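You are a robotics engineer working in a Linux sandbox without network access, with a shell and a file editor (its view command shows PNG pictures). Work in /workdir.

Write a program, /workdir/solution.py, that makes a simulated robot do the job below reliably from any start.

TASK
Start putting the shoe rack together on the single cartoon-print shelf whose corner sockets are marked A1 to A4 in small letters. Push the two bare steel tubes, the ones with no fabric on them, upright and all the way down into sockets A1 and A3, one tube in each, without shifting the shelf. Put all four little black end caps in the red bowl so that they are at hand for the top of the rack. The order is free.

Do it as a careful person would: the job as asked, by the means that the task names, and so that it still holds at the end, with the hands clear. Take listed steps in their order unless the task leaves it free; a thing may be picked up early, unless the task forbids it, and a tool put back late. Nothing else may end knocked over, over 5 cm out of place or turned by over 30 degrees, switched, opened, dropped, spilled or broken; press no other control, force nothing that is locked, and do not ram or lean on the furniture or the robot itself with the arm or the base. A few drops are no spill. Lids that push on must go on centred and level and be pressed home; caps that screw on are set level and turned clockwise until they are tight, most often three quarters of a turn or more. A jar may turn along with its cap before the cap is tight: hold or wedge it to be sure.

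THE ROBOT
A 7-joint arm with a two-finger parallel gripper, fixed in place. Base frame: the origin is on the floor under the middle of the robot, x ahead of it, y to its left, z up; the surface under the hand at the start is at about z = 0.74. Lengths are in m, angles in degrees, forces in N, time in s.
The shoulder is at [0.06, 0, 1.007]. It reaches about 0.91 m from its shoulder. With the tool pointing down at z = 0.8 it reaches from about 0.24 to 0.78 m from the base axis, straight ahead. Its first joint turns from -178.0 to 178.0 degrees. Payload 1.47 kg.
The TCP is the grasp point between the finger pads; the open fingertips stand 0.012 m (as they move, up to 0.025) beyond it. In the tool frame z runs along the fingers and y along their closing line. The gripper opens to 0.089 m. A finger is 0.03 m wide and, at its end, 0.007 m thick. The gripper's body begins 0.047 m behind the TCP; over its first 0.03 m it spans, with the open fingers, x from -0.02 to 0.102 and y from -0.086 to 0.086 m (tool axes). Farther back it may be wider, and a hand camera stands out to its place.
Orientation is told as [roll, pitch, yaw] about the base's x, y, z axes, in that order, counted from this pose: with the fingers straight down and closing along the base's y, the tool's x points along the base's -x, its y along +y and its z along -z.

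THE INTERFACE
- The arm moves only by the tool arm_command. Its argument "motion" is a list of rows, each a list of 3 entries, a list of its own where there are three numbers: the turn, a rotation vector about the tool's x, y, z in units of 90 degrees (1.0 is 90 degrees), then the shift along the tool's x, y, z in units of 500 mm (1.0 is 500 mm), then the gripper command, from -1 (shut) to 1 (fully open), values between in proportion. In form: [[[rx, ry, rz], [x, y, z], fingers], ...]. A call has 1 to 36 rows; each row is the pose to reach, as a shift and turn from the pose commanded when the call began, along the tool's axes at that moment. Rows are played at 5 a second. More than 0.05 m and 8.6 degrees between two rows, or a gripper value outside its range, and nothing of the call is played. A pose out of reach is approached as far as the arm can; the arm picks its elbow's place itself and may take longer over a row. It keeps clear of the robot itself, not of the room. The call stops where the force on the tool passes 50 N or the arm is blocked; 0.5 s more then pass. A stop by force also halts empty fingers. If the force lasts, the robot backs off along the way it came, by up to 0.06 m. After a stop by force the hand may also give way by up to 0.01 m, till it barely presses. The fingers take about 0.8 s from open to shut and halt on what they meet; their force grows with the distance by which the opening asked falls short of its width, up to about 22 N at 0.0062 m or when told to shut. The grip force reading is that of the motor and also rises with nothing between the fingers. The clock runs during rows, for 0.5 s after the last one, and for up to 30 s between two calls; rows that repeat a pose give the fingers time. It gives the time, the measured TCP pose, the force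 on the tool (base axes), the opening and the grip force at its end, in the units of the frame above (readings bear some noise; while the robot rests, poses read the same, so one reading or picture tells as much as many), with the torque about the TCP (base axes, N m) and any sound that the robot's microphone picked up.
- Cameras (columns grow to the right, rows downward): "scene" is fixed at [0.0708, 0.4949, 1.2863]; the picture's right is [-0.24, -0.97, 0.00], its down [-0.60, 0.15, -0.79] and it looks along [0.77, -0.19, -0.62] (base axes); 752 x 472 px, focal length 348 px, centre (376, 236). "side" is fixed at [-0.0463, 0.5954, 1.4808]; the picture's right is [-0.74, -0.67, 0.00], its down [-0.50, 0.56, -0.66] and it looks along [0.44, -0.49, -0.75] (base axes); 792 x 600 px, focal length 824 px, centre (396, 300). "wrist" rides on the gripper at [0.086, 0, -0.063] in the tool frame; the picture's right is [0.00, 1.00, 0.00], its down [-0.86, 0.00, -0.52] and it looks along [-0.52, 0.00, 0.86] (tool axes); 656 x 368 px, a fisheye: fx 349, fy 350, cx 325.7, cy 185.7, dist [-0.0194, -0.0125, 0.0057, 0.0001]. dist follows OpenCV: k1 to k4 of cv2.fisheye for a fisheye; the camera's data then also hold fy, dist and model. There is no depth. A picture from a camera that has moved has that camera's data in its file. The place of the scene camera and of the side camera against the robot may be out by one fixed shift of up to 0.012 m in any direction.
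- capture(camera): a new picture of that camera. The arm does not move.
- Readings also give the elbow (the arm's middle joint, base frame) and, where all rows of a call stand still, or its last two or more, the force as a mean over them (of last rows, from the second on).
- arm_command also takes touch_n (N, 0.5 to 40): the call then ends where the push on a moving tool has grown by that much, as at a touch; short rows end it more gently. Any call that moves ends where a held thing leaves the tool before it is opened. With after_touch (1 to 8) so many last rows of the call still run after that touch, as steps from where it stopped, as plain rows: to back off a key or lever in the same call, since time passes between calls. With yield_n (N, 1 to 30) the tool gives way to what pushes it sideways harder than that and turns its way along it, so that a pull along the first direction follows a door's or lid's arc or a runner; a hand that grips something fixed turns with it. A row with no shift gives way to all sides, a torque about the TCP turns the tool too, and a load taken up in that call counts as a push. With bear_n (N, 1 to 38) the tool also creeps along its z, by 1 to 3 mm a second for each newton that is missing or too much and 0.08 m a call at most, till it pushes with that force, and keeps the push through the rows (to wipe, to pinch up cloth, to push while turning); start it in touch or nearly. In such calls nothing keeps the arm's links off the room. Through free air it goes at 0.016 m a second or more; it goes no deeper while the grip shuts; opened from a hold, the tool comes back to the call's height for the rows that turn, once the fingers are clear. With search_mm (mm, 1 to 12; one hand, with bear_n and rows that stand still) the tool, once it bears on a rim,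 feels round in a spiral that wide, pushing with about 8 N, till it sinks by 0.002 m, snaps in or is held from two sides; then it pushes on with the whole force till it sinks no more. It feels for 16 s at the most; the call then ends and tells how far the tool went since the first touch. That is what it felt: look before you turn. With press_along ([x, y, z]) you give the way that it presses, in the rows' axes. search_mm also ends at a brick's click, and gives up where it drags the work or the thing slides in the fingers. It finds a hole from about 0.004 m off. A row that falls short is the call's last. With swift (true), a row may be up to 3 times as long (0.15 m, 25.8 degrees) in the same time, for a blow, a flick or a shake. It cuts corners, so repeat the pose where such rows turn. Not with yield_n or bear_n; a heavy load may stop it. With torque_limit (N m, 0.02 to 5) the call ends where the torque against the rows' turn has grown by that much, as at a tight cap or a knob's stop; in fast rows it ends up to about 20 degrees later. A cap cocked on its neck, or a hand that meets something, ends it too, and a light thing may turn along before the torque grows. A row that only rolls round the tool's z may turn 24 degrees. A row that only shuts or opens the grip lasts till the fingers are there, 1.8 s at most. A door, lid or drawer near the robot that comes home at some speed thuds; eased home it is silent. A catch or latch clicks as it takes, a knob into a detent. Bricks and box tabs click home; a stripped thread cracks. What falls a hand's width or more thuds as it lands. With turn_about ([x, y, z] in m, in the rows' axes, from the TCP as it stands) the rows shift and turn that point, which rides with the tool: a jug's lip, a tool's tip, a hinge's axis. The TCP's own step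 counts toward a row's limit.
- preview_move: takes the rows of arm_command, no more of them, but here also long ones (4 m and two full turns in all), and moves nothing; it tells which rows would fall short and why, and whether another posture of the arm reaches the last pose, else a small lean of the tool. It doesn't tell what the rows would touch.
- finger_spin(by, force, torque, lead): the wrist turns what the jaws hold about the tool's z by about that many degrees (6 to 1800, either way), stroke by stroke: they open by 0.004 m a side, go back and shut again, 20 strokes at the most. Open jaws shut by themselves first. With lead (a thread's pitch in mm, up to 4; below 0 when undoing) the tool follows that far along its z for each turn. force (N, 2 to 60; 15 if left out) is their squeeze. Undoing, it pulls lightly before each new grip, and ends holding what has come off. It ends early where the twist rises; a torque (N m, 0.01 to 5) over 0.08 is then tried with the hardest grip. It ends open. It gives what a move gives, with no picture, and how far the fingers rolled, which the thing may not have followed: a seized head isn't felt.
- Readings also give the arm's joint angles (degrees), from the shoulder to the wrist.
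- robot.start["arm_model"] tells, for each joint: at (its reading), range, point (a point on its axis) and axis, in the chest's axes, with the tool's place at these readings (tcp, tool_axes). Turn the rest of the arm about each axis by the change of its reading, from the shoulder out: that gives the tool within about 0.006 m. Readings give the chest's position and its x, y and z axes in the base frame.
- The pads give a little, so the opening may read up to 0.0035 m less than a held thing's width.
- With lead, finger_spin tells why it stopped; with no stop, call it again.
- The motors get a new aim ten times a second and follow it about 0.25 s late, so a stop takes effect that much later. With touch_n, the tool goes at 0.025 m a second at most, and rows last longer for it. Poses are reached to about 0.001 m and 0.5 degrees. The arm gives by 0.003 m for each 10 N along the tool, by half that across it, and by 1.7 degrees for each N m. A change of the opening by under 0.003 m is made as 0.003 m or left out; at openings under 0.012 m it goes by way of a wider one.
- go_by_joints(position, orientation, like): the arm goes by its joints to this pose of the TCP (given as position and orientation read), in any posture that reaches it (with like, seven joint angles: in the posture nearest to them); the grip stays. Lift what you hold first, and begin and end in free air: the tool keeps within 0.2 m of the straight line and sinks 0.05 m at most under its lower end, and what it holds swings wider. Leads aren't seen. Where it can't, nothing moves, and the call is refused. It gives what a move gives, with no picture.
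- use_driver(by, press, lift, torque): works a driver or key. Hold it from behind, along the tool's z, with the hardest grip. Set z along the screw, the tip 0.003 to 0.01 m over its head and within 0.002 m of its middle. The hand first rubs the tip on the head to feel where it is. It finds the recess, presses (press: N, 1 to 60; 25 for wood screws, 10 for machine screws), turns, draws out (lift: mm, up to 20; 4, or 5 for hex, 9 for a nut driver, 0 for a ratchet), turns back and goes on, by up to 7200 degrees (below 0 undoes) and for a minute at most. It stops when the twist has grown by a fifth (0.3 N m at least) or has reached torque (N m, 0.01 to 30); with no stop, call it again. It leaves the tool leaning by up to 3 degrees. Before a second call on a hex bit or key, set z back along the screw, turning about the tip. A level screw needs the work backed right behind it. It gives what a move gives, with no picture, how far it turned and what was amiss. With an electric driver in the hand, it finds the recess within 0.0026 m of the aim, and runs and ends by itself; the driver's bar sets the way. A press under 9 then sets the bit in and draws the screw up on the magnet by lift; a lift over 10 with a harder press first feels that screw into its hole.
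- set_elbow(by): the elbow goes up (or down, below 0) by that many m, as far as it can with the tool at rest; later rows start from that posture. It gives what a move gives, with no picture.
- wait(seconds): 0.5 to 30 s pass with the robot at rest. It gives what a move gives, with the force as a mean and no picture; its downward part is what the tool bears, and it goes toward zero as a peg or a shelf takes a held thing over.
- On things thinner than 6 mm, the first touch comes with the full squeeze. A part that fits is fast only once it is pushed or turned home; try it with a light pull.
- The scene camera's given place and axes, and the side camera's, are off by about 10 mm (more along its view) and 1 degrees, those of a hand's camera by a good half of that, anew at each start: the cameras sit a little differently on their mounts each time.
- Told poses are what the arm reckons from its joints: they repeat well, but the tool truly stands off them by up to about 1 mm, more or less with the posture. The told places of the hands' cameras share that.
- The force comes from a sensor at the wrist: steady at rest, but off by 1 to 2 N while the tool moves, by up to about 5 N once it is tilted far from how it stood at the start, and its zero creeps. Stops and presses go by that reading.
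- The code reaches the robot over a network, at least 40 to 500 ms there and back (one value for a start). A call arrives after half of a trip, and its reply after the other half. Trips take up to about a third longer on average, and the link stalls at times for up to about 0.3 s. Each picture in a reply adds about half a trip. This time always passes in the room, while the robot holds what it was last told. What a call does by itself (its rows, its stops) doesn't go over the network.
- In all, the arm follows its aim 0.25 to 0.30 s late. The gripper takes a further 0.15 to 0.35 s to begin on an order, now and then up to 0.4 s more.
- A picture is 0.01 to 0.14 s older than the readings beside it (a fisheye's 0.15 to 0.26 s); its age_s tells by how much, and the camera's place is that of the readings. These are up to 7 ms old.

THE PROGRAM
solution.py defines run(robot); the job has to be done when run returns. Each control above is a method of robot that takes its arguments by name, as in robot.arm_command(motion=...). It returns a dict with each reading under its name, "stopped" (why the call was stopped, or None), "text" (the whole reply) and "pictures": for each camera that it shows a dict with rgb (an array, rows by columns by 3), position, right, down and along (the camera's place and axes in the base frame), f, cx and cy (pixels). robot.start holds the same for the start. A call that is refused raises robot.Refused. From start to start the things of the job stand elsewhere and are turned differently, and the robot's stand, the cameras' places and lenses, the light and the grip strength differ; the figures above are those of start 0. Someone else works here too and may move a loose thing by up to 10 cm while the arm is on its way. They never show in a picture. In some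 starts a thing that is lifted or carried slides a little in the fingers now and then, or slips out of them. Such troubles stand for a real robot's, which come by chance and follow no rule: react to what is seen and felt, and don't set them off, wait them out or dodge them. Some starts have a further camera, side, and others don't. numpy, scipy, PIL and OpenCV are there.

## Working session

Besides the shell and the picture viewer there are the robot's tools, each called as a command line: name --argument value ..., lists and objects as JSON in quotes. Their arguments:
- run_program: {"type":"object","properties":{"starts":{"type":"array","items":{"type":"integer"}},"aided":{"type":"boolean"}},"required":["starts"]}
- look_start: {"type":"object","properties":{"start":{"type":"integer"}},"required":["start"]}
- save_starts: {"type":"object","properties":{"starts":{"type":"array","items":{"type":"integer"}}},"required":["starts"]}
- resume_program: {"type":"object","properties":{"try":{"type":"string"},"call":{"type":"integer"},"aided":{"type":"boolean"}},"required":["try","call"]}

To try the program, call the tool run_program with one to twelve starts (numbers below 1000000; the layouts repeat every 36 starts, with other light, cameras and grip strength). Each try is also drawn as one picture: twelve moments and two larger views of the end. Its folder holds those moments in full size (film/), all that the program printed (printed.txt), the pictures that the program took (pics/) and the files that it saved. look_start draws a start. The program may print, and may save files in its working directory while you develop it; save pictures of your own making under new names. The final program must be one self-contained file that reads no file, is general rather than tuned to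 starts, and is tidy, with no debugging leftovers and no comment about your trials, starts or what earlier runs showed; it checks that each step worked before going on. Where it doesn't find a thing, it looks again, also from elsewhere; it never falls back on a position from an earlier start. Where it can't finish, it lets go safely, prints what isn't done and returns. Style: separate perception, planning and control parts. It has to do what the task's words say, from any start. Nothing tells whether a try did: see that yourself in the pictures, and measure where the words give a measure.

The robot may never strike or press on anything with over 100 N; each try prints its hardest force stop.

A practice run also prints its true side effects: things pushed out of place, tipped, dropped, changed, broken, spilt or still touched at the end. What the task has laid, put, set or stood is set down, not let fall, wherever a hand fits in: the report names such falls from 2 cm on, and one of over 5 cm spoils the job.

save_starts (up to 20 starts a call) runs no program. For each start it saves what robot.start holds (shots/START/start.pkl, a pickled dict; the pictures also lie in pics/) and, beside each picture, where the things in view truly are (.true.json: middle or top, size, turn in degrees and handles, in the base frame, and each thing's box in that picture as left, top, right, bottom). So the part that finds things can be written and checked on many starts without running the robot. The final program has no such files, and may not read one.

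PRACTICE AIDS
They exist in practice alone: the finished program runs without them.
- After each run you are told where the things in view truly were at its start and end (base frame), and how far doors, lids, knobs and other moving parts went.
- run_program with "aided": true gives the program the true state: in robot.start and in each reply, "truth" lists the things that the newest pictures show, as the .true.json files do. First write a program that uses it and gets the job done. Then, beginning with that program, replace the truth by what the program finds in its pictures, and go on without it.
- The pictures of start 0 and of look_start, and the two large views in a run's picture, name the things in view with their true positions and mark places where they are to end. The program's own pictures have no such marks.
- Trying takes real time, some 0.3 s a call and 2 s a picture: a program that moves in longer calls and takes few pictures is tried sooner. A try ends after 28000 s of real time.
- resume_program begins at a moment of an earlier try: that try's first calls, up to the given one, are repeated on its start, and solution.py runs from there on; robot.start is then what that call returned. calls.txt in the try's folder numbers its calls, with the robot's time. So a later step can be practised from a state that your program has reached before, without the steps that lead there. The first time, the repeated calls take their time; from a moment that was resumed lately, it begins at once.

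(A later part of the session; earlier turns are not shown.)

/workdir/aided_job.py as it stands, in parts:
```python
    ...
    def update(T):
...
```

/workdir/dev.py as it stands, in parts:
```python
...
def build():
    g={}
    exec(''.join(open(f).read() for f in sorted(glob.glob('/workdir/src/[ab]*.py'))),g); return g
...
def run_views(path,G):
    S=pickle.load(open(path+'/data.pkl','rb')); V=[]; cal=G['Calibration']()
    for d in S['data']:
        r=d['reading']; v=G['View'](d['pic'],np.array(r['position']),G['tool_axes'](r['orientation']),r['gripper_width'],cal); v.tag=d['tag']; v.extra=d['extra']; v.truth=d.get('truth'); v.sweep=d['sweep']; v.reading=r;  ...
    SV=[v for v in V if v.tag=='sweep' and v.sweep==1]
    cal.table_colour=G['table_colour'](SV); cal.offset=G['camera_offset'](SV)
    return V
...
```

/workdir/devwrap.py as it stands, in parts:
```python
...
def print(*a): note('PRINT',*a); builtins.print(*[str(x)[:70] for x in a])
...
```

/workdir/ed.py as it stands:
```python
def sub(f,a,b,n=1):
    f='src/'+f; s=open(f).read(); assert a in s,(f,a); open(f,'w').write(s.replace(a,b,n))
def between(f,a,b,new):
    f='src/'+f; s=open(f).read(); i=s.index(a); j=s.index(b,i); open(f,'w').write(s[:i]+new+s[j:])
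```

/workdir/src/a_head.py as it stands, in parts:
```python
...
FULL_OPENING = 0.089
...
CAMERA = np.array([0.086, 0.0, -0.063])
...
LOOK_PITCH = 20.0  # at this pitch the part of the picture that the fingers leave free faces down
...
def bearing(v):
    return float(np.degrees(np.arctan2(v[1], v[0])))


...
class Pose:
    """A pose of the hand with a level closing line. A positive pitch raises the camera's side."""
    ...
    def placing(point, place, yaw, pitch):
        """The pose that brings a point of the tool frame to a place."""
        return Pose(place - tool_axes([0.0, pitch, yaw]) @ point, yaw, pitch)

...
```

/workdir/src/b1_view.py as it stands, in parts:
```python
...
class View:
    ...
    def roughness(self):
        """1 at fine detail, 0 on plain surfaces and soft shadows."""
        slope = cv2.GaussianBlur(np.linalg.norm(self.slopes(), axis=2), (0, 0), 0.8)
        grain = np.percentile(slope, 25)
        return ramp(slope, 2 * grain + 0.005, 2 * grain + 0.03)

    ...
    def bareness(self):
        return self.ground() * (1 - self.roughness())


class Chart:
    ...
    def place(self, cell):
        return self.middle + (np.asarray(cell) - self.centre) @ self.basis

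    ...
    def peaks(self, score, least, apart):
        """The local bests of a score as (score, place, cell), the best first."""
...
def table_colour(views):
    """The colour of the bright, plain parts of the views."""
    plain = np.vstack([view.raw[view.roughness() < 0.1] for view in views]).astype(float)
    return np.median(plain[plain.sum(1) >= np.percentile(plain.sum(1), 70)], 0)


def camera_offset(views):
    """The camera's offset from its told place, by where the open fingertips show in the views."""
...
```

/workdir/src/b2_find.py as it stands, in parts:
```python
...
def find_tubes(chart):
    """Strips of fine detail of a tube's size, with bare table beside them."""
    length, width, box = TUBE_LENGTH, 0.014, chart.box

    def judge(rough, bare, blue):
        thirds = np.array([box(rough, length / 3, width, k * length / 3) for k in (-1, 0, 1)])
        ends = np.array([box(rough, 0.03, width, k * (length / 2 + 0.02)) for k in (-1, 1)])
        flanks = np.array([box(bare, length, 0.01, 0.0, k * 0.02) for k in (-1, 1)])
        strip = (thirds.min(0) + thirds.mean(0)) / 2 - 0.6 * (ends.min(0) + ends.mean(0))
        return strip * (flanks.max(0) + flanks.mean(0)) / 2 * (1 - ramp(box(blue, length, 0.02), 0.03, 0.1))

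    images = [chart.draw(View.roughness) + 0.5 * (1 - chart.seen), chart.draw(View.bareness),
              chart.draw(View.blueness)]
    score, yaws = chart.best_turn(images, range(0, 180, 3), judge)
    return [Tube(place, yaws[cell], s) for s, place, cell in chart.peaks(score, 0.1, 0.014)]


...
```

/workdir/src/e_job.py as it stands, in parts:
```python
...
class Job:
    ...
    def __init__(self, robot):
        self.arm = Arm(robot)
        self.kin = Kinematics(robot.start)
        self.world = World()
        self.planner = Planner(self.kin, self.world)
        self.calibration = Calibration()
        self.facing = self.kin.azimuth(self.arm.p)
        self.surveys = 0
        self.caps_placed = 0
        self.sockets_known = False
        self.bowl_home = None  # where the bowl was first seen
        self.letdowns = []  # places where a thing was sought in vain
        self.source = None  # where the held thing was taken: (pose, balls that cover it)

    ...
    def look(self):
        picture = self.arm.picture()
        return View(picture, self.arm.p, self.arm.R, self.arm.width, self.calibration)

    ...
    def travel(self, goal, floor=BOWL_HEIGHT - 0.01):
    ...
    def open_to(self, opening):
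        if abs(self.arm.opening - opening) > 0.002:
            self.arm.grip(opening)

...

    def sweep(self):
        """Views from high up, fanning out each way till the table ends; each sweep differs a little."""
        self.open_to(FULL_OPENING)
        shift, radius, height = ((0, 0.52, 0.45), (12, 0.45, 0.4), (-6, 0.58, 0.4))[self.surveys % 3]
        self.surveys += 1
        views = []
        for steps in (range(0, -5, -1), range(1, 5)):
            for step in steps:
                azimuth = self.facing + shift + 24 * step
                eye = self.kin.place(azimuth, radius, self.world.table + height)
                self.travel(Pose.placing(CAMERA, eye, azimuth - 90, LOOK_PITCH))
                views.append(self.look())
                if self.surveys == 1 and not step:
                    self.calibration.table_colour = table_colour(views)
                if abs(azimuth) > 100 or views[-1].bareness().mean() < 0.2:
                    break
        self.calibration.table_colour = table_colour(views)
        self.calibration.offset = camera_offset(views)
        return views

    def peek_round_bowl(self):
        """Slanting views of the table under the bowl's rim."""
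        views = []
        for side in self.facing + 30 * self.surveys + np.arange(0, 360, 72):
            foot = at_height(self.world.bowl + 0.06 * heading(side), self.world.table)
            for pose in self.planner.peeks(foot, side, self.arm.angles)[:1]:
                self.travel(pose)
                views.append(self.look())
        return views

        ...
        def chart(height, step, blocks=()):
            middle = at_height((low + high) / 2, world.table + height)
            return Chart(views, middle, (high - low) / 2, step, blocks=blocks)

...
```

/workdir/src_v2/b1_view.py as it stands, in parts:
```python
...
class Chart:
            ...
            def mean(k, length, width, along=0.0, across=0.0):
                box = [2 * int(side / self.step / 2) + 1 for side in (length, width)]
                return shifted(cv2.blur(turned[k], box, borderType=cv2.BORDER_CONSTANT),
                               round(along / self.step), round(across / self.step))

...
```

```bash
cd /workdir; python3 - <<'E'
from ed import *
between('e_job.py','    def sweep(self):','    def peek_round_bowl','''    def sweep(self):
        """Views from high up, fanning out each way till the table ends; each sweep differs a little."""
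        self.open_to(FULL_OPENING)
        shift, radius, height = ((0, 0.52, 0.45), (12, 0.45, 0.4), (-6, 0.58, 0.4))[self.surveys % 3]
        self.surveys += 1
        first = len(self.overviews)
        for steps in (range(0, -5, -1), range(1, 5)):
            for step in steps:
                azimuth = shift + 24 * step
                eye = self.kin.place(azimuth, radius, self.world.table + height)
                self.travel(Pose.placing(CAMERA, eye, azimuth - 90, LOOK_PITCH))
                self.overviews.append(self.look())
                if self.surveys == 1:
                    self.calibration.table_colour = table_colour(self.overviews)
                if abs(step) > 1 and self.overviews[-1].bareness().mean() < 0.2:
                    break
        self.calibration.offset = camera_offset(self.overviews)
        return self.overviews[first:]

''')
sub('e_job.py','''        self.facing = self.kin.azimuth(self.arm.p)
''','''        self.overviews = []
''')
sub('e_job.py','self.facing + 30 * self.surveys','30 * self.surveys')
sub('b1_view.py','''    return np.median(plain[plain.sum(1) >= np.percentile(plain.sum(1), 70)], 0)''','''    return np.median(plain[plain.sum(1) >= 0.8 * np.percentile(plain.sum(1), 92)], 0)''')
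sub('b2_find.py','for s, place, cell in chart.peaks(score, 0.1, 0.014)]','for s, place, cell in chart.peaks(score, 0.2, 0.014)]')
E
cat > t_cal.py <<'E'
from dev import *
G=build(); globals().update(G)
for path in sorted(glob.glob('runs/02[3-8]_start*')):
    V=[v for v in run_views(path,G) if v.tag=='sweep' and v.sweep==1]
    plain=np.vstack([v.raw[v.roughness()<.1] for v in V]).astype(float)
    old=np.median(plain[plain.sum(1) >= np.percentile(plain.sum(1), 70)], 0)
    print(path[9:],table_colour(V),table_colour(V)-old,camera_offset(V)*1e3-camera_offset(V[::-1])*1e3, ' '.join(f"{bearing(v.eye-[.06,0,0]):.0f}:{v.bareness().mean():.2f}" for v in sorted(V,key=lambda v:bearing(v.eye-[.06,0,0]))))
E
python3 t_cal.py
```

```text
start2 [159. 158. 148.] [-7. -8. -8.] [1.3 1.  0.3] -86:0.17 -62:0.53 -38:0.62 -14:0.46 10:0.47 34:0.51 58:0.49 82:0.25 106:0.15
start4 [183. 170. 157.] [-8. -8. -7.] [-0.3  2.2  0.1] -81:0.15 -57:0.51 -33:0.65 -9:0.51 15:0.48 39:0.52 63:0.44 87:0.20
start6 [198. 194. 184.] [-8. -8. -9.] [-0.2 -0.2  0.1] -28:0.65 -4:0.48 20:0.49 44:0.55 68:0.40 92:0.20
start7 [207. 201. 193.] [-6. -6. -6.] [0.5 0.9 0.2] -58:0.42 -34:0.58 -10:0.47 14:0.47 38:0.51 62:0.36 86:0.17
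start8 [151. 158. 162.] [-6. -7. -6.] [ 0.9  2.  -0.1] -76:0.24 -52:0.55 -28:0.60 -4:0.44 20:0.48 44:0.54 68:0.37 92:0.19
start9 [168. 163. 152.] [-4. -4. -4.] [-0.6 -0.8 -0.6] -74:0.25 -50:0.57 -26:0.59 -2:0.44 22:0.49 46:0.57 70:0.35 93:0.17
start10 [198. 179. 157.] [-4. -4. -3.] [-1.3  1.9 -0.3] -102:0.07 -78:0.20 -54:0.53 -30:0.61 -6:0.46 18:0.50 42:0.55 66:0.40 90:0.18
start11 [189. 193. 194.] [-8. -7. -8.] [0.6 0.8 0.2] -37:0.64 -13:0.53 11:0.47 35:0.51 59:0.48 83:0.24 107:0.12
start12 [224. 214. 195.] [-8. -8. -8.] [-0.6 -0.4 -0.4] -19:0.52 5:0.46 29:0.51 53:0.55 77:0.29 101:0.18
start14 [178. 171. 164.] [-7. -8. -8.] [-0.8  1.2 -0.1] -64:0.33 -40:0.57 -16:0.50 8:0.44 32:0.51 56:0.45 80:0.20
start15 [172. 159. 146.] [-6. -6. -6.] [ 0.5 -2.1 -0.2] -78:0.18 -54:0.53 -30:0.64 -7:0.49 17:0.52 41:0.55 65:0.41 89:0.18
start16 [209. 199. 184.] [-8. -8. -8.] [-1.  -0.4 -0.4] -31:0.60 -7:0.47 17:0.48 41:0.54 64:0.36 88:0.17
start17 [146. 152. 150.] [-5. -5. -6.] [-0.4 -0.9 -0.2] -50:0.49 -26:0.56 -2:0.46 22:0.50 46:0.53 70:0.29 94:0.14
start37 [164. 161. 155.] [-5. -5. -4.] [-0.9 -1.4 -0.2] -24:0.16 0:0.42 24:0.44 48:0.45 72:0.53 96:0.32 120:0.13
start37 [168. 166. 159.] [-5. -5. -5.] [-0.9 -1.2 -0.3] -24:0.16 0:0.42 24:0.44 48:0.45 72:0.54 96:0.32 120:0.13
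start41 [155. 149. 133.] [-3. -3. -3.] [ 1.2 -0.4  0.4] -37:0.06 -13:0.30 11:0.41 35:0.42 59:0.52 83:0.41 107:0.17
start52 [197. 191. 187.] [-5. -6. -6.] [-1.1 -1.1  0.2] -66:0.30 -42:0.57 -18:0.55 5:0.46 29:0.53 53:0.50 77:0.25 101:0.15
start53 [145. 150. 147.] [-2. -1. -2.] [-1.7 -0.7 -0.5] -91:0.05 -67:0.28 -43:0.54 -19:0.53 5:0.46 29:0.53 53:0.48 77:0.23 101:0.13
start36 [179. 172. 160.] [-7. -8. -7.] [ 0.  -1.3 -0.2] -28:0.61 -5:0.47 19:0.52 43:0.57 67:0.42 91:0.21 115:0.15
start44 [199. 198. 184.] [-7. -7. -6.] [-0.7  0.2 -0.4] -14:0.54 10:0.47 34:0.54 58:0.52 82:0.27 106:0.14
start45 [165. 159. 152.] [-6. -5. -6.] [1.4 1.1 0.7] -68:0.34 -44:0.58 -20:0.52 4:0.43 28:0.49 52:0.53 76:0.29 100:0.15
start49 [173. 167. 153.] [-4. -4. -4.] [-0.1  0.4 -0. ] -59:0.40 -35:0.58 -11:0.47 13:0.46 37:0.52 61:0.39 85:0.17
start73 [175. 166. 158.] [-5. -4. -5.] [-0.3  1.8 -0.3] -35:0.08 -11:0.34 13:0.46 37:0.45 61:0.54 85:0.48 109:0.22
start89 [191. 189. 182.] [-6. -6. -5.] [ 0.4 -0.8  0.3] -20:0.50 4:0.42 27:0.49 51:0.46 75:0.23 99:0.13
start36 [177. 170. 158.] [-5. -6. -5.] [ 0.  -1.1 -0.1] -29:0.61 -5:0.46 19:0.52 43:0.57 67:0.42 91:0.21 115:0.16
start39 [186. 175. 164.] [-7. -7. -7.] [-0.4  0.3 -0.2] -15:0.52 8:0.48 32:0.54 56:0.56 80:0.30 104:0.17
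start40 [202. 198. 187.] [-7. -7. -6.] [-0. -1. -0.] -43:0.59 -19:0.61 5:0.48 29:0.48 53:0.52 77:0.29 101:0.14
start42 [170. 164. 155.] [-7. -6. -6.] [1.2 2.  0.6] -87:0.08 -63:0.41 -39:0.61 -15:0.56 9:0.45 33:0.49 57:0.50 81:0.26 105:0.13
start43 [163. 163. 157.] [-3. -4. -4.] [0.5 0.1 0. ] -32:0.60 -8:0.47 16:0.46 40:0.51 64:0.35 88:0.16
start45 [165. 159. 152.] [-5. -5. -5.] [1.2 1.6 0.3] -68:0.34 -44:0.58 -20:0.52 4:0.43 28:0.49 52:0.53 76:0.28 100:0.15
start47 [173. 168. 157.] [-3. -3. -3.] [0.8 1.7 0.8] -84:0.12 -60:0.47 -36:0.63 -12:0.51 12:0.46 36:0.51 60:0.48 84:0.22 108:0.11
start49 [170. 164. 150.] [-5. -5. -5.] [-0.   0.9  0.2] -59:0.40 -35:0.58 -11:0.47 13:0.46 37:0.52 61:0.38 85:0.17
start44 [199. 197. 184.] [-7. -8. -6.] [-0.4  0.4 -0.4] -14:0.54 10:0.47 34:0.54 58:0.52 82:0.27 106:0.14
start46 [163. 160. 154.] [-4. -4. -4.] [1.1 1.7 0.4] -78:0.20 -54:0.53 -30:0.61 -6:0.46 18:0.49 42:0.55 66:0.40 90:0.19
start48 [195. 193. 180.] [-7. -8. -8.] [0.2 0.4 0.3] -22:0.53 2:0.47 26:0.50 51:0.54 74:0.32 98:0.19
start77 [177. 176. 166.] [-1. -2. -1.] [-1.4 -1.3 -0.8] -34:0.07 -10:0.34 14:0.41 38:0.43 62:0.54 86:0.36 110:0.12
```

```bash
cd /workdir; ls; cat mk.sh; wc -l src/*; cat src/a_head.py src/b1_view.py
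```

```text
__pycache__
_a.py
aided_job.py
ba.py
collect_job.py
dev.py
devwrap.py
ed.py
lib.py
log.txt
mk.sh
pics
runs
scen_bowl.py
scen_ret.py
scen_tubes.py
sheet.py
shots
solution.py
src
src_v1
src_v2
start0
summ.sh
t_bowl.py
t_cal.py
t_ft.py
t_loc.py
t_shelf.py
t_shift.py
t_slip.py
t_survey.py
t_sweepset.py
t_tubeset.py
t_tubeshow.py
tab.py
tubeset.pkl
view
#!/bin/bash
cd /workdir; cat src/*.py > solution.py; [ "$1" = final ] || cat devwrap.py >> solution.py; python3 -m py_compile solution.py
  162 src/a_head.py
  211 src/b1_view.py
   54 src/b2_find.py
  120 src/b3_close.py
  356 src/c_planning.py
  115 src/d_control.py
  549 src/e_job.py
 1567 total
"""Stand two steel tubes in sockets A1 and A3 of a shelf and put four end caps in a bowl.

Lengths are in metres, angles in degrees, forces in newtons; places are in the base frame.
The file has four parts: perception, planning, control, and the job that joins them.
"""
from dataclasses import dataclass, field, replace

import cv2
import numpy as np
from scipy import ndimage
from scipy.optimize import least_squares
from scipy.spatial.transform import Rotation

# The things of the job.
TABLE_GUESS = 0.74
TUBE_LENGTH, TUBE_RADIUS = 0.165, 0.005
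CAP_HEIGHT, CAP_RADIUS, STEM_RADIUS, FLANGE_HEIGHT = 0.017, 0.008, 0.005, 0.003
BOWL_HEIGHT, BOWL_RADIUS, BOWL_FLOOR, BOWL_FLOOR_RADIUS = 0.048, 0.067, 0.004, 0.040
SHELF_LENGTH, SHELF_WIDTH = 0.424, 0.228  # between the sockets' middles
POST_HEIGHT, POST_RADIUS, BORE_RADIUS, BORE_DEPTH = 0.038, 0.008, 0.006, 0.018
MARK_OFFSET = 0.019  # from a socket's middle to its mark's
STROKES = {  # the marks' letters as lines through x, y pairs, in millimetres
    "A": (-5.4, -2.8, -3.1, 3.0, -0.7, -2.8, -1.4, -1.1, -4.6, -1.1),
    "1": (1.3, 1.9, 3.1, 3.0, 3.1, -2.6, 1.3, -2.6, 5.0, -2.6),
    "2": (1.1, 1.9, 1.6, 2.7, 2.7, 3.0, 3.8, 2.7, 4.3, 1.7, 3.8, 0.5, 1.6, -1.4, 1.1, -2.6, 4.7, -2.6),
    "3": (1.1, 1.9, 1.6, 2.7, 2.7, 3.0, 3.8, 2.7, 4.3, 1.7, 3.8, 0.6, 2.5, 0.1, 3.9, -0.3, 4.5, -1.3,
          4.0, -2.4, 2.8, -2.8, 1.6, -2.4, 1.0, -1.6),
    "4": (3.8, -2.8, 3.8, 3.0, 0.9, -1.3, 5.0, -1.3),
}
CAP_ROOM = 0.087  # the fingers reach no cap that is nearer to the bowl's middle
BOWL_LEEWAY = 0.04  # how far from its first place the bowl may be left
CLUTTER_HEIGHT = 0.12
CAP_COUNT = 4
WANTED_SOCKETS = ("A1", "A3")

# The hand.
FULL_OPENING = 0.089
FINGER_REACH, FINGER_HALF_WIDTH = 0.025, 0.015  # nearly shut fingers, from the TCP
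CAP_HANG = FINGER_REACH + FLANGE_HEIGHT + 0.0015  # a held cap's foot, from the TCP
OPEN_FINGERTIP = np.array([0.013, 0.0496, 0.0124])  # the corner that the camera sees, in the tool frame
TUBE_GRIP = np.array([-0.012, 0.0, 0.022])  # where a held tube's axis passes the pads
CAMERA = np.array([0.086, 0.0, -0.063])
SIGHT_RANGE = 0.75  # farther off, the camera no longer shows small things
LOOK_PITCH = 20.0  # at this pitch the part of the picture that the fingers leave free faces down
TUBE_PITCH = 45.0  # the hand leans this much to take a tube, and as much the other way to stand it

UP = np.array([0.0, 0.0, 1.0])
TOOL_DOWN = np.diag([-1.0, 1.0, -1.0])


class Trouble(Exception):
    """A step did not work out; the text says what was seen or felt."""


def unit(v):
    return v / np.linalg.norm(v, axis=-1, keepdims=True)


def wrap(angle):
    return (angle + 180.0) % 360.0 - 180.0


def heading(angle):
    """The level unit vector at this angle from the base's x."""
    return np.array([np.cos(np.radians(angle)), np.sin(np.radians(angle)), 0.0])


def bearing(v):
    return float(np.degrees(np.arctan2(v[1], v[0])))


def at_height(p, z):
    return np.array([p[0], p[1], z])


def gap(a, b):
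    """The level distance between two places."""
    return float(np.hypot(a[0] - b[0], a[1] - b[1]))


def tool_axes(orientation):
    return Rotation.from_euler("xyz", orientation, degrees=True).as_matrix() @ TOOL_DOWN


@dataclass(frozen=True)
class Pose:
    """A pose of the hand with a level closing line. A positive pitch raises the camera's side."""
    p: np.ndarray
    yaw: float
    pitch: float = 0.0

    @property
    def R(self):
        return tool_axes([0.0, self.pitch, self.yaw])

    @staticmethod
    def placing(point, place, yaw, pitch):
        """The pose that brings a point of the tool frame to a place."""
        return Pose(place - tool_axes([0.0, pitch, yaw]) @ point, yaw, pitch)

    def shifted(self, by):
        return replace(self, p=self.p + by)

    def raised(self, by):
        return self.shifted(by * UP)


@dataclass
class Block:
    """An upright prism with rounded corners that stands for a thing in the way."""
    p: np.ndarray
    bottom: float
    top: float
    radius: float = 0.0
    half: tuple = (0.0, 0.0)
    yaw: float = 0.0

    def distance(self, points):
        d = points - self.p
        a = np.maximum(np.abs(d @ heading(self.yaw)) - self.half[0], 0.0)
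        b = np.maximum(np.abs(d @ heading(self.yaw + 90)) - self.half[1], 0.0)
        level = np.hypot(a, b) - self.radius
        rise = np.maximum(points[..., 2] - self.top, self.bottom - points[..., 2])
        return (np.hypot(np.maximum(level, 0.0), np.maximum(rise, 0.0))
                + np.minimum(np.maximum(level, rise), 0.0))

    def sight_gap(self, places, eyes):
        """By how much the lines from places to eyes above them pass by its top."""
        return self.distance(places + (eyes - places) * (self.top - places[..., 2:]) / (eyes - places)[..., 2:])


@dataclass(eq=False)
class Cap:
    p: np.ndarray  # its middle
    score: float  # how much it looks like one


@dataclass(eq=False)
class Tube:
    p: np.ndarray  # its middle
    yaw: float
    score: float


@dataclass(eq=False)
class Socket:
    p: np.ndarray  # the middle of its rim
    inward: float  # the bearing of the side bar that runs from it
    filled: bool = False
    home: bool = False  # whether its tube was measured to be all the way down


@dataclass
class World:
    """What is known of the table and the things on it."""
    table: float = TABLE_GUESS
    bowl: np.ndarray = None  # the middle of its rim
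    caps: list = field(default_factory=list)  # those outside the bowl
    tubes: list = field(default_factory=list)  # those that lie about
    shelf: tuple = None  # its middle and the bearing of its side bars
    sockets: dict = field(default_factory=dict)  # by their marks


# ------------------------------------------------------------------------------------------------
# Perception
# ------------------------------------------------------------------------------------------------

@dataclass
class Calibration:
    """What the program finds out about the hand's camera."""
    offset: np.ndarray = field(default_factory=lambda: np.zeros(3))  # from its told place, tool frame
    table_colour: np.ndarray = field(default_factory=lambda: np.full(3, 180.0))


class View:
    """A picture of the hand's fisheye camera, with the hand's pose and opening at the time."""

    def __init__(self, picture, hand_p, hand_R, opening, calibration):
        self.raw = picture["rgb"]
        self.hand_p, self.hand_R, self.opening = hand_p, hand_R, opening
        self.calibration = calibration
        self.told = np.array(picture["position"])
        self.axes = np.column_stack([picture["right"], picture["down"], picture["along"]])
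        self.lens = np.array([[picture["f"], 0, picture["cx"]], [0, picture["fy"], picture["cy"]], [0, 0, 1]])
        self.dist = np.array(picture["dist"], float)

    @property
    def eye(self):
        return self.told + self.hand_R @ self.calibration.offset

    def from_tool(self, points):
        return self.hand_p + points @ self.hand_R.T

    def to_tool(self, places):
        return (places - self.hand_p) @ self.hand_R

    def project(self, places):
        local = (places - self.eye) @ self.axes
        radius = np.hypot(local[..., 0], local[..., 1]) + 1e-12
        angle = np.arctan2(radius, local[..., 2])
        bent = angle * (1 + angle ** 2 * np.polyval(self.dist[::-1], angle ** 2))
        return local[..., :2] * (bent / radius)[..., None] * np.diag(self.lens)[:2] + self.lens[:2, 2]

    def rays(self, pixels):
        pixels = np.asarray(pixels, float)
        flat = cv2.fisheye.undistortPoints(pixels.reshape(-1, 1, 2), self.lens, self.dist)[:, 0]
        rays = unit(np.column_stack([flat, np.ones(len(flat))]) @ self.axes.T)
        return rays.reshape(*pixels.shape[:-1], 3)

    def free(self):
        """A mask of the pixels that the fingers don't hide."""
        mask = np.ones(self.raw.shape[:2], np.uint8)
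        reach = finger_reach(self.opening) + 0.001
        for side in (-1, 1):
            corners = [(x, side * (self.opening / 2 + y), z) for x in (-0.017, 0.015)
                       for y, z in ((-0.001, reach), (0.01, reach), (-0.001, -0.03), (0.025, -0.03))]
            hull = cv2.convexHull(self.project(self.from_tool(np.array(corners))).astype(np.int32))
            cv2.fillConvexPoly(mask, hull, 0)
        return mask

    def colours(self, blur=0.8):
        """The picture with the table's colour made white."""
        return cv2.GaussianBlur((self.raw / self.calibration.table_colour).astype(np.float32), (0, 0), blur)

    def brightness(self):
        return self.colours(0.5).mean(2)

    def tint(self):
        colours = self.colours()
        return ramp(np.ptp(colours, axis=2) / (colours.max(2) + 0.05), 0.11, 0.2)

    def redness(self):
        red, green, blue = cv2.split(self.colours())
        return ramp((red - np.maximum(green, blue)) / (red + 0.05), 0.25, 0.45)

    def blueness(self):
        red, _, blue = cv2.split(self.colours())
        return ramp((blue - red) / (blue + 0.2), 0.08, 0.2)

    def slopes(self):
        """The change of brightness from pixel to pixel, as a share of the brightness about."""
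        grey = self.colours(0.7).mean(2)
        level = cv2.GaussianBlur(grey, (0, 0), 6) + 0.15
        return np.dstack([cv2.Sobel(grey, -1, 1 - k, k) / (8 * level) for k in (0, 1)])

    def roughness(self):
        """1 at fine detail, 0 on plain surfaces and soft shadows."""
        slope = cv2.GaussianBlur(np.linalg.norm(self.slopes(), axis=2), (0, 0), 0.8)
        grain = np.percentile(slope, 25)
        return ramp(slope, 2 * grain + 0.005, 2 * grain + 0.03)

    def ground(self):
        """1 where the colour is the table's, lit or shaded."""
        return (1 - self.tint()) * ramp(self.brightness(), 0.3, 0.45)

    def bareness(self):
        return self.ground() * (1 - self.roughness())


class Chart:
    """Views redrawn to scale on a level plane; columns run along the yaw, rows to its right.

    What the fingers or the given blocks hide in one view is taken from the others.
    """

    def __init__(self, views, middle, half, step, yaw=0.0, blocks=()):
        self.views, self.middle, self.step, self.yaw = views, middle, step, yaw
        self.basis = step * np.array([heading(yaw), heading(yaw - 90)])
        self.centre = np.round(np.array(half) / step)
        self.places = self.place(np.dstack(np.meshgrid(*(np.arange(2 * n + 1) for n in self.centre))))
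        self.pixels = [view.project(self.places).astype(np.float32) for view in views]
        weights = np.zeros((len(views), *self.places.shape[:2]))
        for weight, view, pixels in zip(weights, views, self.pixels):
            distance = np.linalg.norm(self.places - view.eye, axis=2)
            shown = (cv2.remap(view.free(), pixels, None, cv2.INTER_NEAREST) > 0) & (distance < SIGHT_RANGE)
            for block in blocks:
                shown[shown] = block.sight_gap(self.places[shown], view.eye) > 0.002
            weight[shown] = distance[shown] ** -14
        self.seen = weights.any(0).astype(np.float32)
        self.weights = (weights / (weights.sum(0) + 1e-12)).astype(np.float32)

    def place(self, cell):
        return self.middle + (np.asarray(cell) - self.centre) @ self.basis

    def draw(self, feature):
        """A feature of the views, such as View.redness, on the chart; the nearest view counts most."""
        return sum(weight * cv2.remap(feature(view), pixels, None, cv2.INTER_LINEAR,
                                      borderMode=cv2.BORDER_REPLICATE)
                   for view, pixels, weight in zip(self.views, self.pixels, self.weights))

    def ring(self, image, inner, outer):
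        """The mean of an image in a ring round each cell."""
        n = int(outer / self.step) + 1
        radius = np.hypot(*np.mgrid[-n:n + 1, -n:n + 1])
        kernel = np.clip(np.minimum(radius - inner / self.step + 1, outer / self.step - radius + 0.5), 0, 1)
        return cv2.filter2D(image, -1, kernel / kernel.sum(), borderType=cv2.BORDER_CONSTANT)

    def around(self, image, radius, count=16):
        """For each cell, the image's values at a radius in so many directions."""
        return np.array([shifted(image, *(radius / self.step * heading(angle)[:2]))
                         for angle in np.arange(count) * 360 / count])

    def peaks(self, score, least, apart):
        """The local bests of a score as (score, place, cell), the best first."""
        size = 2 * int(apart / self.step) + 1
        cells = np.argwhere((score >= least) & (score == ndimage.maximum_filter(score, size)))
        found = []
        for cell in sorted(map(tuple, cells), key=lambda cell: -score[cell]):
            if all(gap(self.places[cell], place) > apart for _, place, _ in found):
                found.append((float(score[cell]), self.places[cell], cell))
        return found

    def box(self, image, length, width, along=0.0, across=0.0):
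        """The mean of an image in a box that lies so far from each cell, along the rows and across them."""
        size = [2 * int(side / self.step / 2) + 1 for side in (length, width)]
        return shifted(cv2.blur(image, size, borderType=cv2.BORDER_CONSTANT),
                       round(along / self.step), round(across / self.step))

    def best_turn(self, images, turns, judge):
        """For each cell, the best score of an oblong pattern and the yaw that gives it.

        judge scores the pattern on the images, which are turned so that it lies along their rows.
        """
        rows, columns = self.seen.shape
        best, yaws = np.full((rows, columns), -np.inf), np.zeros((rows, columns))
        for turn in turns:
            matrix = cv2.getRotationMatrix2D(tuple(self.centre), -float(turn), 1.0)
            extent = np.ceil(np.abs(matrix[:, :2]) @ self.centre)
            matrix[:, 2] += extent - self.centre
            score = judge(*(cv2.warpAffine(image, matrix, (2 * extent + 1).astype(int)) for image in images))
            score = cv2.warpAffine(score, matrix, (columns, rows), flags=cv2.INTER_LINEAR | cv2.WARP_INVERSE_MAP)
            yaws[score > best] = self.yaw + turn
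            best = np.maximum(best, score)
        return best, yaws


def ramp(x, low, high):
    return np.clip((x - low) / (high - low), 0.0, 1.0).astype(np.float32)


def shifted(image, right, down):
    """Each cell gets the value that lies so many cells to its right and below it."""
    return cv2.warpAffine(image, np.array([[1.0, 0, -right], [0, 1.0, -down]]), image.shape[::-1])


def finger_reach(opening):
    """How far the fingertips stand beyond the TCP; they swing back as they open."""
    return float(np.interp(opening, [0.03, 0.045, FULL_OPENING], [FINGER_REACH, 0.0237, 0.0124]))


def table_colour(views):
    """The colour of the bright, plain parts of the views."""
    plain = np.vstack([view.raw[view.roughness() < 0.1] for view in views]).astype(float)
    return np.median(plain[plain.sum(1) >= 0.8 * np.percentile(plain.sum(1), 92)], 0)


def camera_offset(views):
    """The camera's offset from its told place, by where the open fingertips show in the views."""
    bright = np.max([view.colours().max(2) for view in views], 0)
    parts = ndimage.label(bright < 0.45)[0]
    view, normal, moment = views[0], np.zeros((3, 3)), np.zeros(3)
    for side, foot in zip((-1, 1), np.array_split(parts[-5], 2)):
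        if not foot.any():
            raise Trouble("the fingers don't show in the pictures")
        rows, columns = np.nonzero(parts == np.bincount(foot[foot > 0]).argmax())
        ray = view.rays([columns[rows <= rows.min() + 4].mean(), rows.min()])
        across = np.eye(3) - np.outer(ray, ray)
        normal += across
        moment += across @ view.from_tool(OPEN_FINGERTIP * [1, side, 1])
    offset = view.hand_R.T @ (np.linalg.solve(normal, moment) - view.told)
    if np.linalg.norm(offset) > 0.03:
        raise Trouble("the fingers don't show where they belong")
    return offset
```

```bash
cd /workdir; cat src/b2_find.py
```

```text
def find_caps(chart):
    """Small black spots with bare table round most of them."""
    bright = chart.draw(View.brightness)
    inner = chart.ring(bright + 1 - chart.seen, 0.0, 0.0055) + 0.03
    contrast = ramp(chart.around(chart.ring(bright, 0.0, 0.002), 0.016) / inner, 1.4, 2.6)
    bare = chart.around(chart.ring(chart.draw(View.bareness), 0.0, 0.003), 0.02)
    shown = np.maximum(chart.around(chart.seen, 0.018).mean(0), 0.6)
    score = (contrast * (0.3 + 0.7 * bare)).mean(0) / shown * ramp(bare.mean(0), 0.1, 0.3)
    dark = chart.seen * (1 - ramp(bright, 0.25, 0.55))
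    centred = chart.ring(dark, 0.0, CAP_RADIUS + 0.001) - chart.ring(dark, CAP_RADIUS + 0.001, 0.014)
    return [Cap(place, float(score[cell])) for _, place, cell in chart.peaks(centred * (score > 0.25), 0.1, 0.014)]


def find_tubes(chart):
    """Strips of fine detail of a tube's size, with bare table beside them."""
    length, width, box = TUBE_LENGTH, 0.014, chart.box

    def judge(rough, bare, blue):
        thirds = np.array([box(rough, length / 3, width, k * length / 3) for k in (-1, 0, 1)])
        ends = np.array([box(rough, 0.03, width, k * (length / 2 + 0.02)) for k in (-1, 1)])
        flanks = np.array([box(bare, length, 0.01, 0.0, k * 0.02) for k in (-1, 1)])
        strip = (thirds.min(0) + thirds.mean(0)) / 2 - 0.6 * (ends.min(0) + ends.mean(0))
        return strip * (flanks.max(0) + flanks.mean(0)) / 2 * (1 - ramp(box(blue, length, 0.02), 0.03, 0.1))

    images = [chart.draw(View.roughness) + 0.5 * (1 - chart.seen), chart.draw(View.bareness),
              chart.draw(View.blueness)]
    score, yaws = chart.best_turn(images, range(0, 180, 3), judge)
    return [Tube(place, yaws[cell], s) for s, place, cell in chart.peaks(score, 0.2, 0.014)]


def find_bowl(chart):
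    """Red discs of the bowl's size as (score, middle), on a chart at the rim's height."""
    red = chart.seen * (2 * chart.draw(View.redness) - 1)
    edge = chart.ring(red, BOWL_RADIUS - 0.007, BOWL_RADIUS) - chart.ring(red, BOWL_RADIUS, BOWL_RADIUS + 0.007)
    score = edge / 2 * (chart.ring(red, 0.0, BOWL_RADIUS) > 0.1)
    return [(s, place) for s, place, _ in chart.peaks(score, 0.15, BOWL_RADIUS)]


def find_shelves(chart):
    """Oblongs of blue print of one shelf's size with table all round, as (score, middle, yaw)."""
    length, width, box = SHELF_LENGTH - 0.06, SHELF_WIDTH - 0.03, chart.box

    def judge(busy, plain, blue):
        beside = [box(plain, length, 0.03, 0.0, k * (width / 2 + 0.015)) for k in (-1, 1)]
        beside += [box(plain, 0.04, width, k * (length / 2 + 0.02)) for k in (-1, 1)]
        contrast = box(busy, length, width) - 2 * (1 - np.mean(beside, 0))
        return contrast * ramp(np.min(beside, 0), 0.4, 0.8) * ramp(box(blue, length, width), 0.0, 0.1)

    tint = chart.draw(View.tint)
    images = [(tint + np.maximum(tint, chart.draw(View.roughness))) / 2, chart.seen - tint, chart.draw(View.blueness)]
    score, yaws = chart.best_turn(images, range(0, 180, 2), judge)
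    return [(s, place, yaws[cell]) for s, place, cell in chart.peaks(score, 0.1, 0.1)]
```

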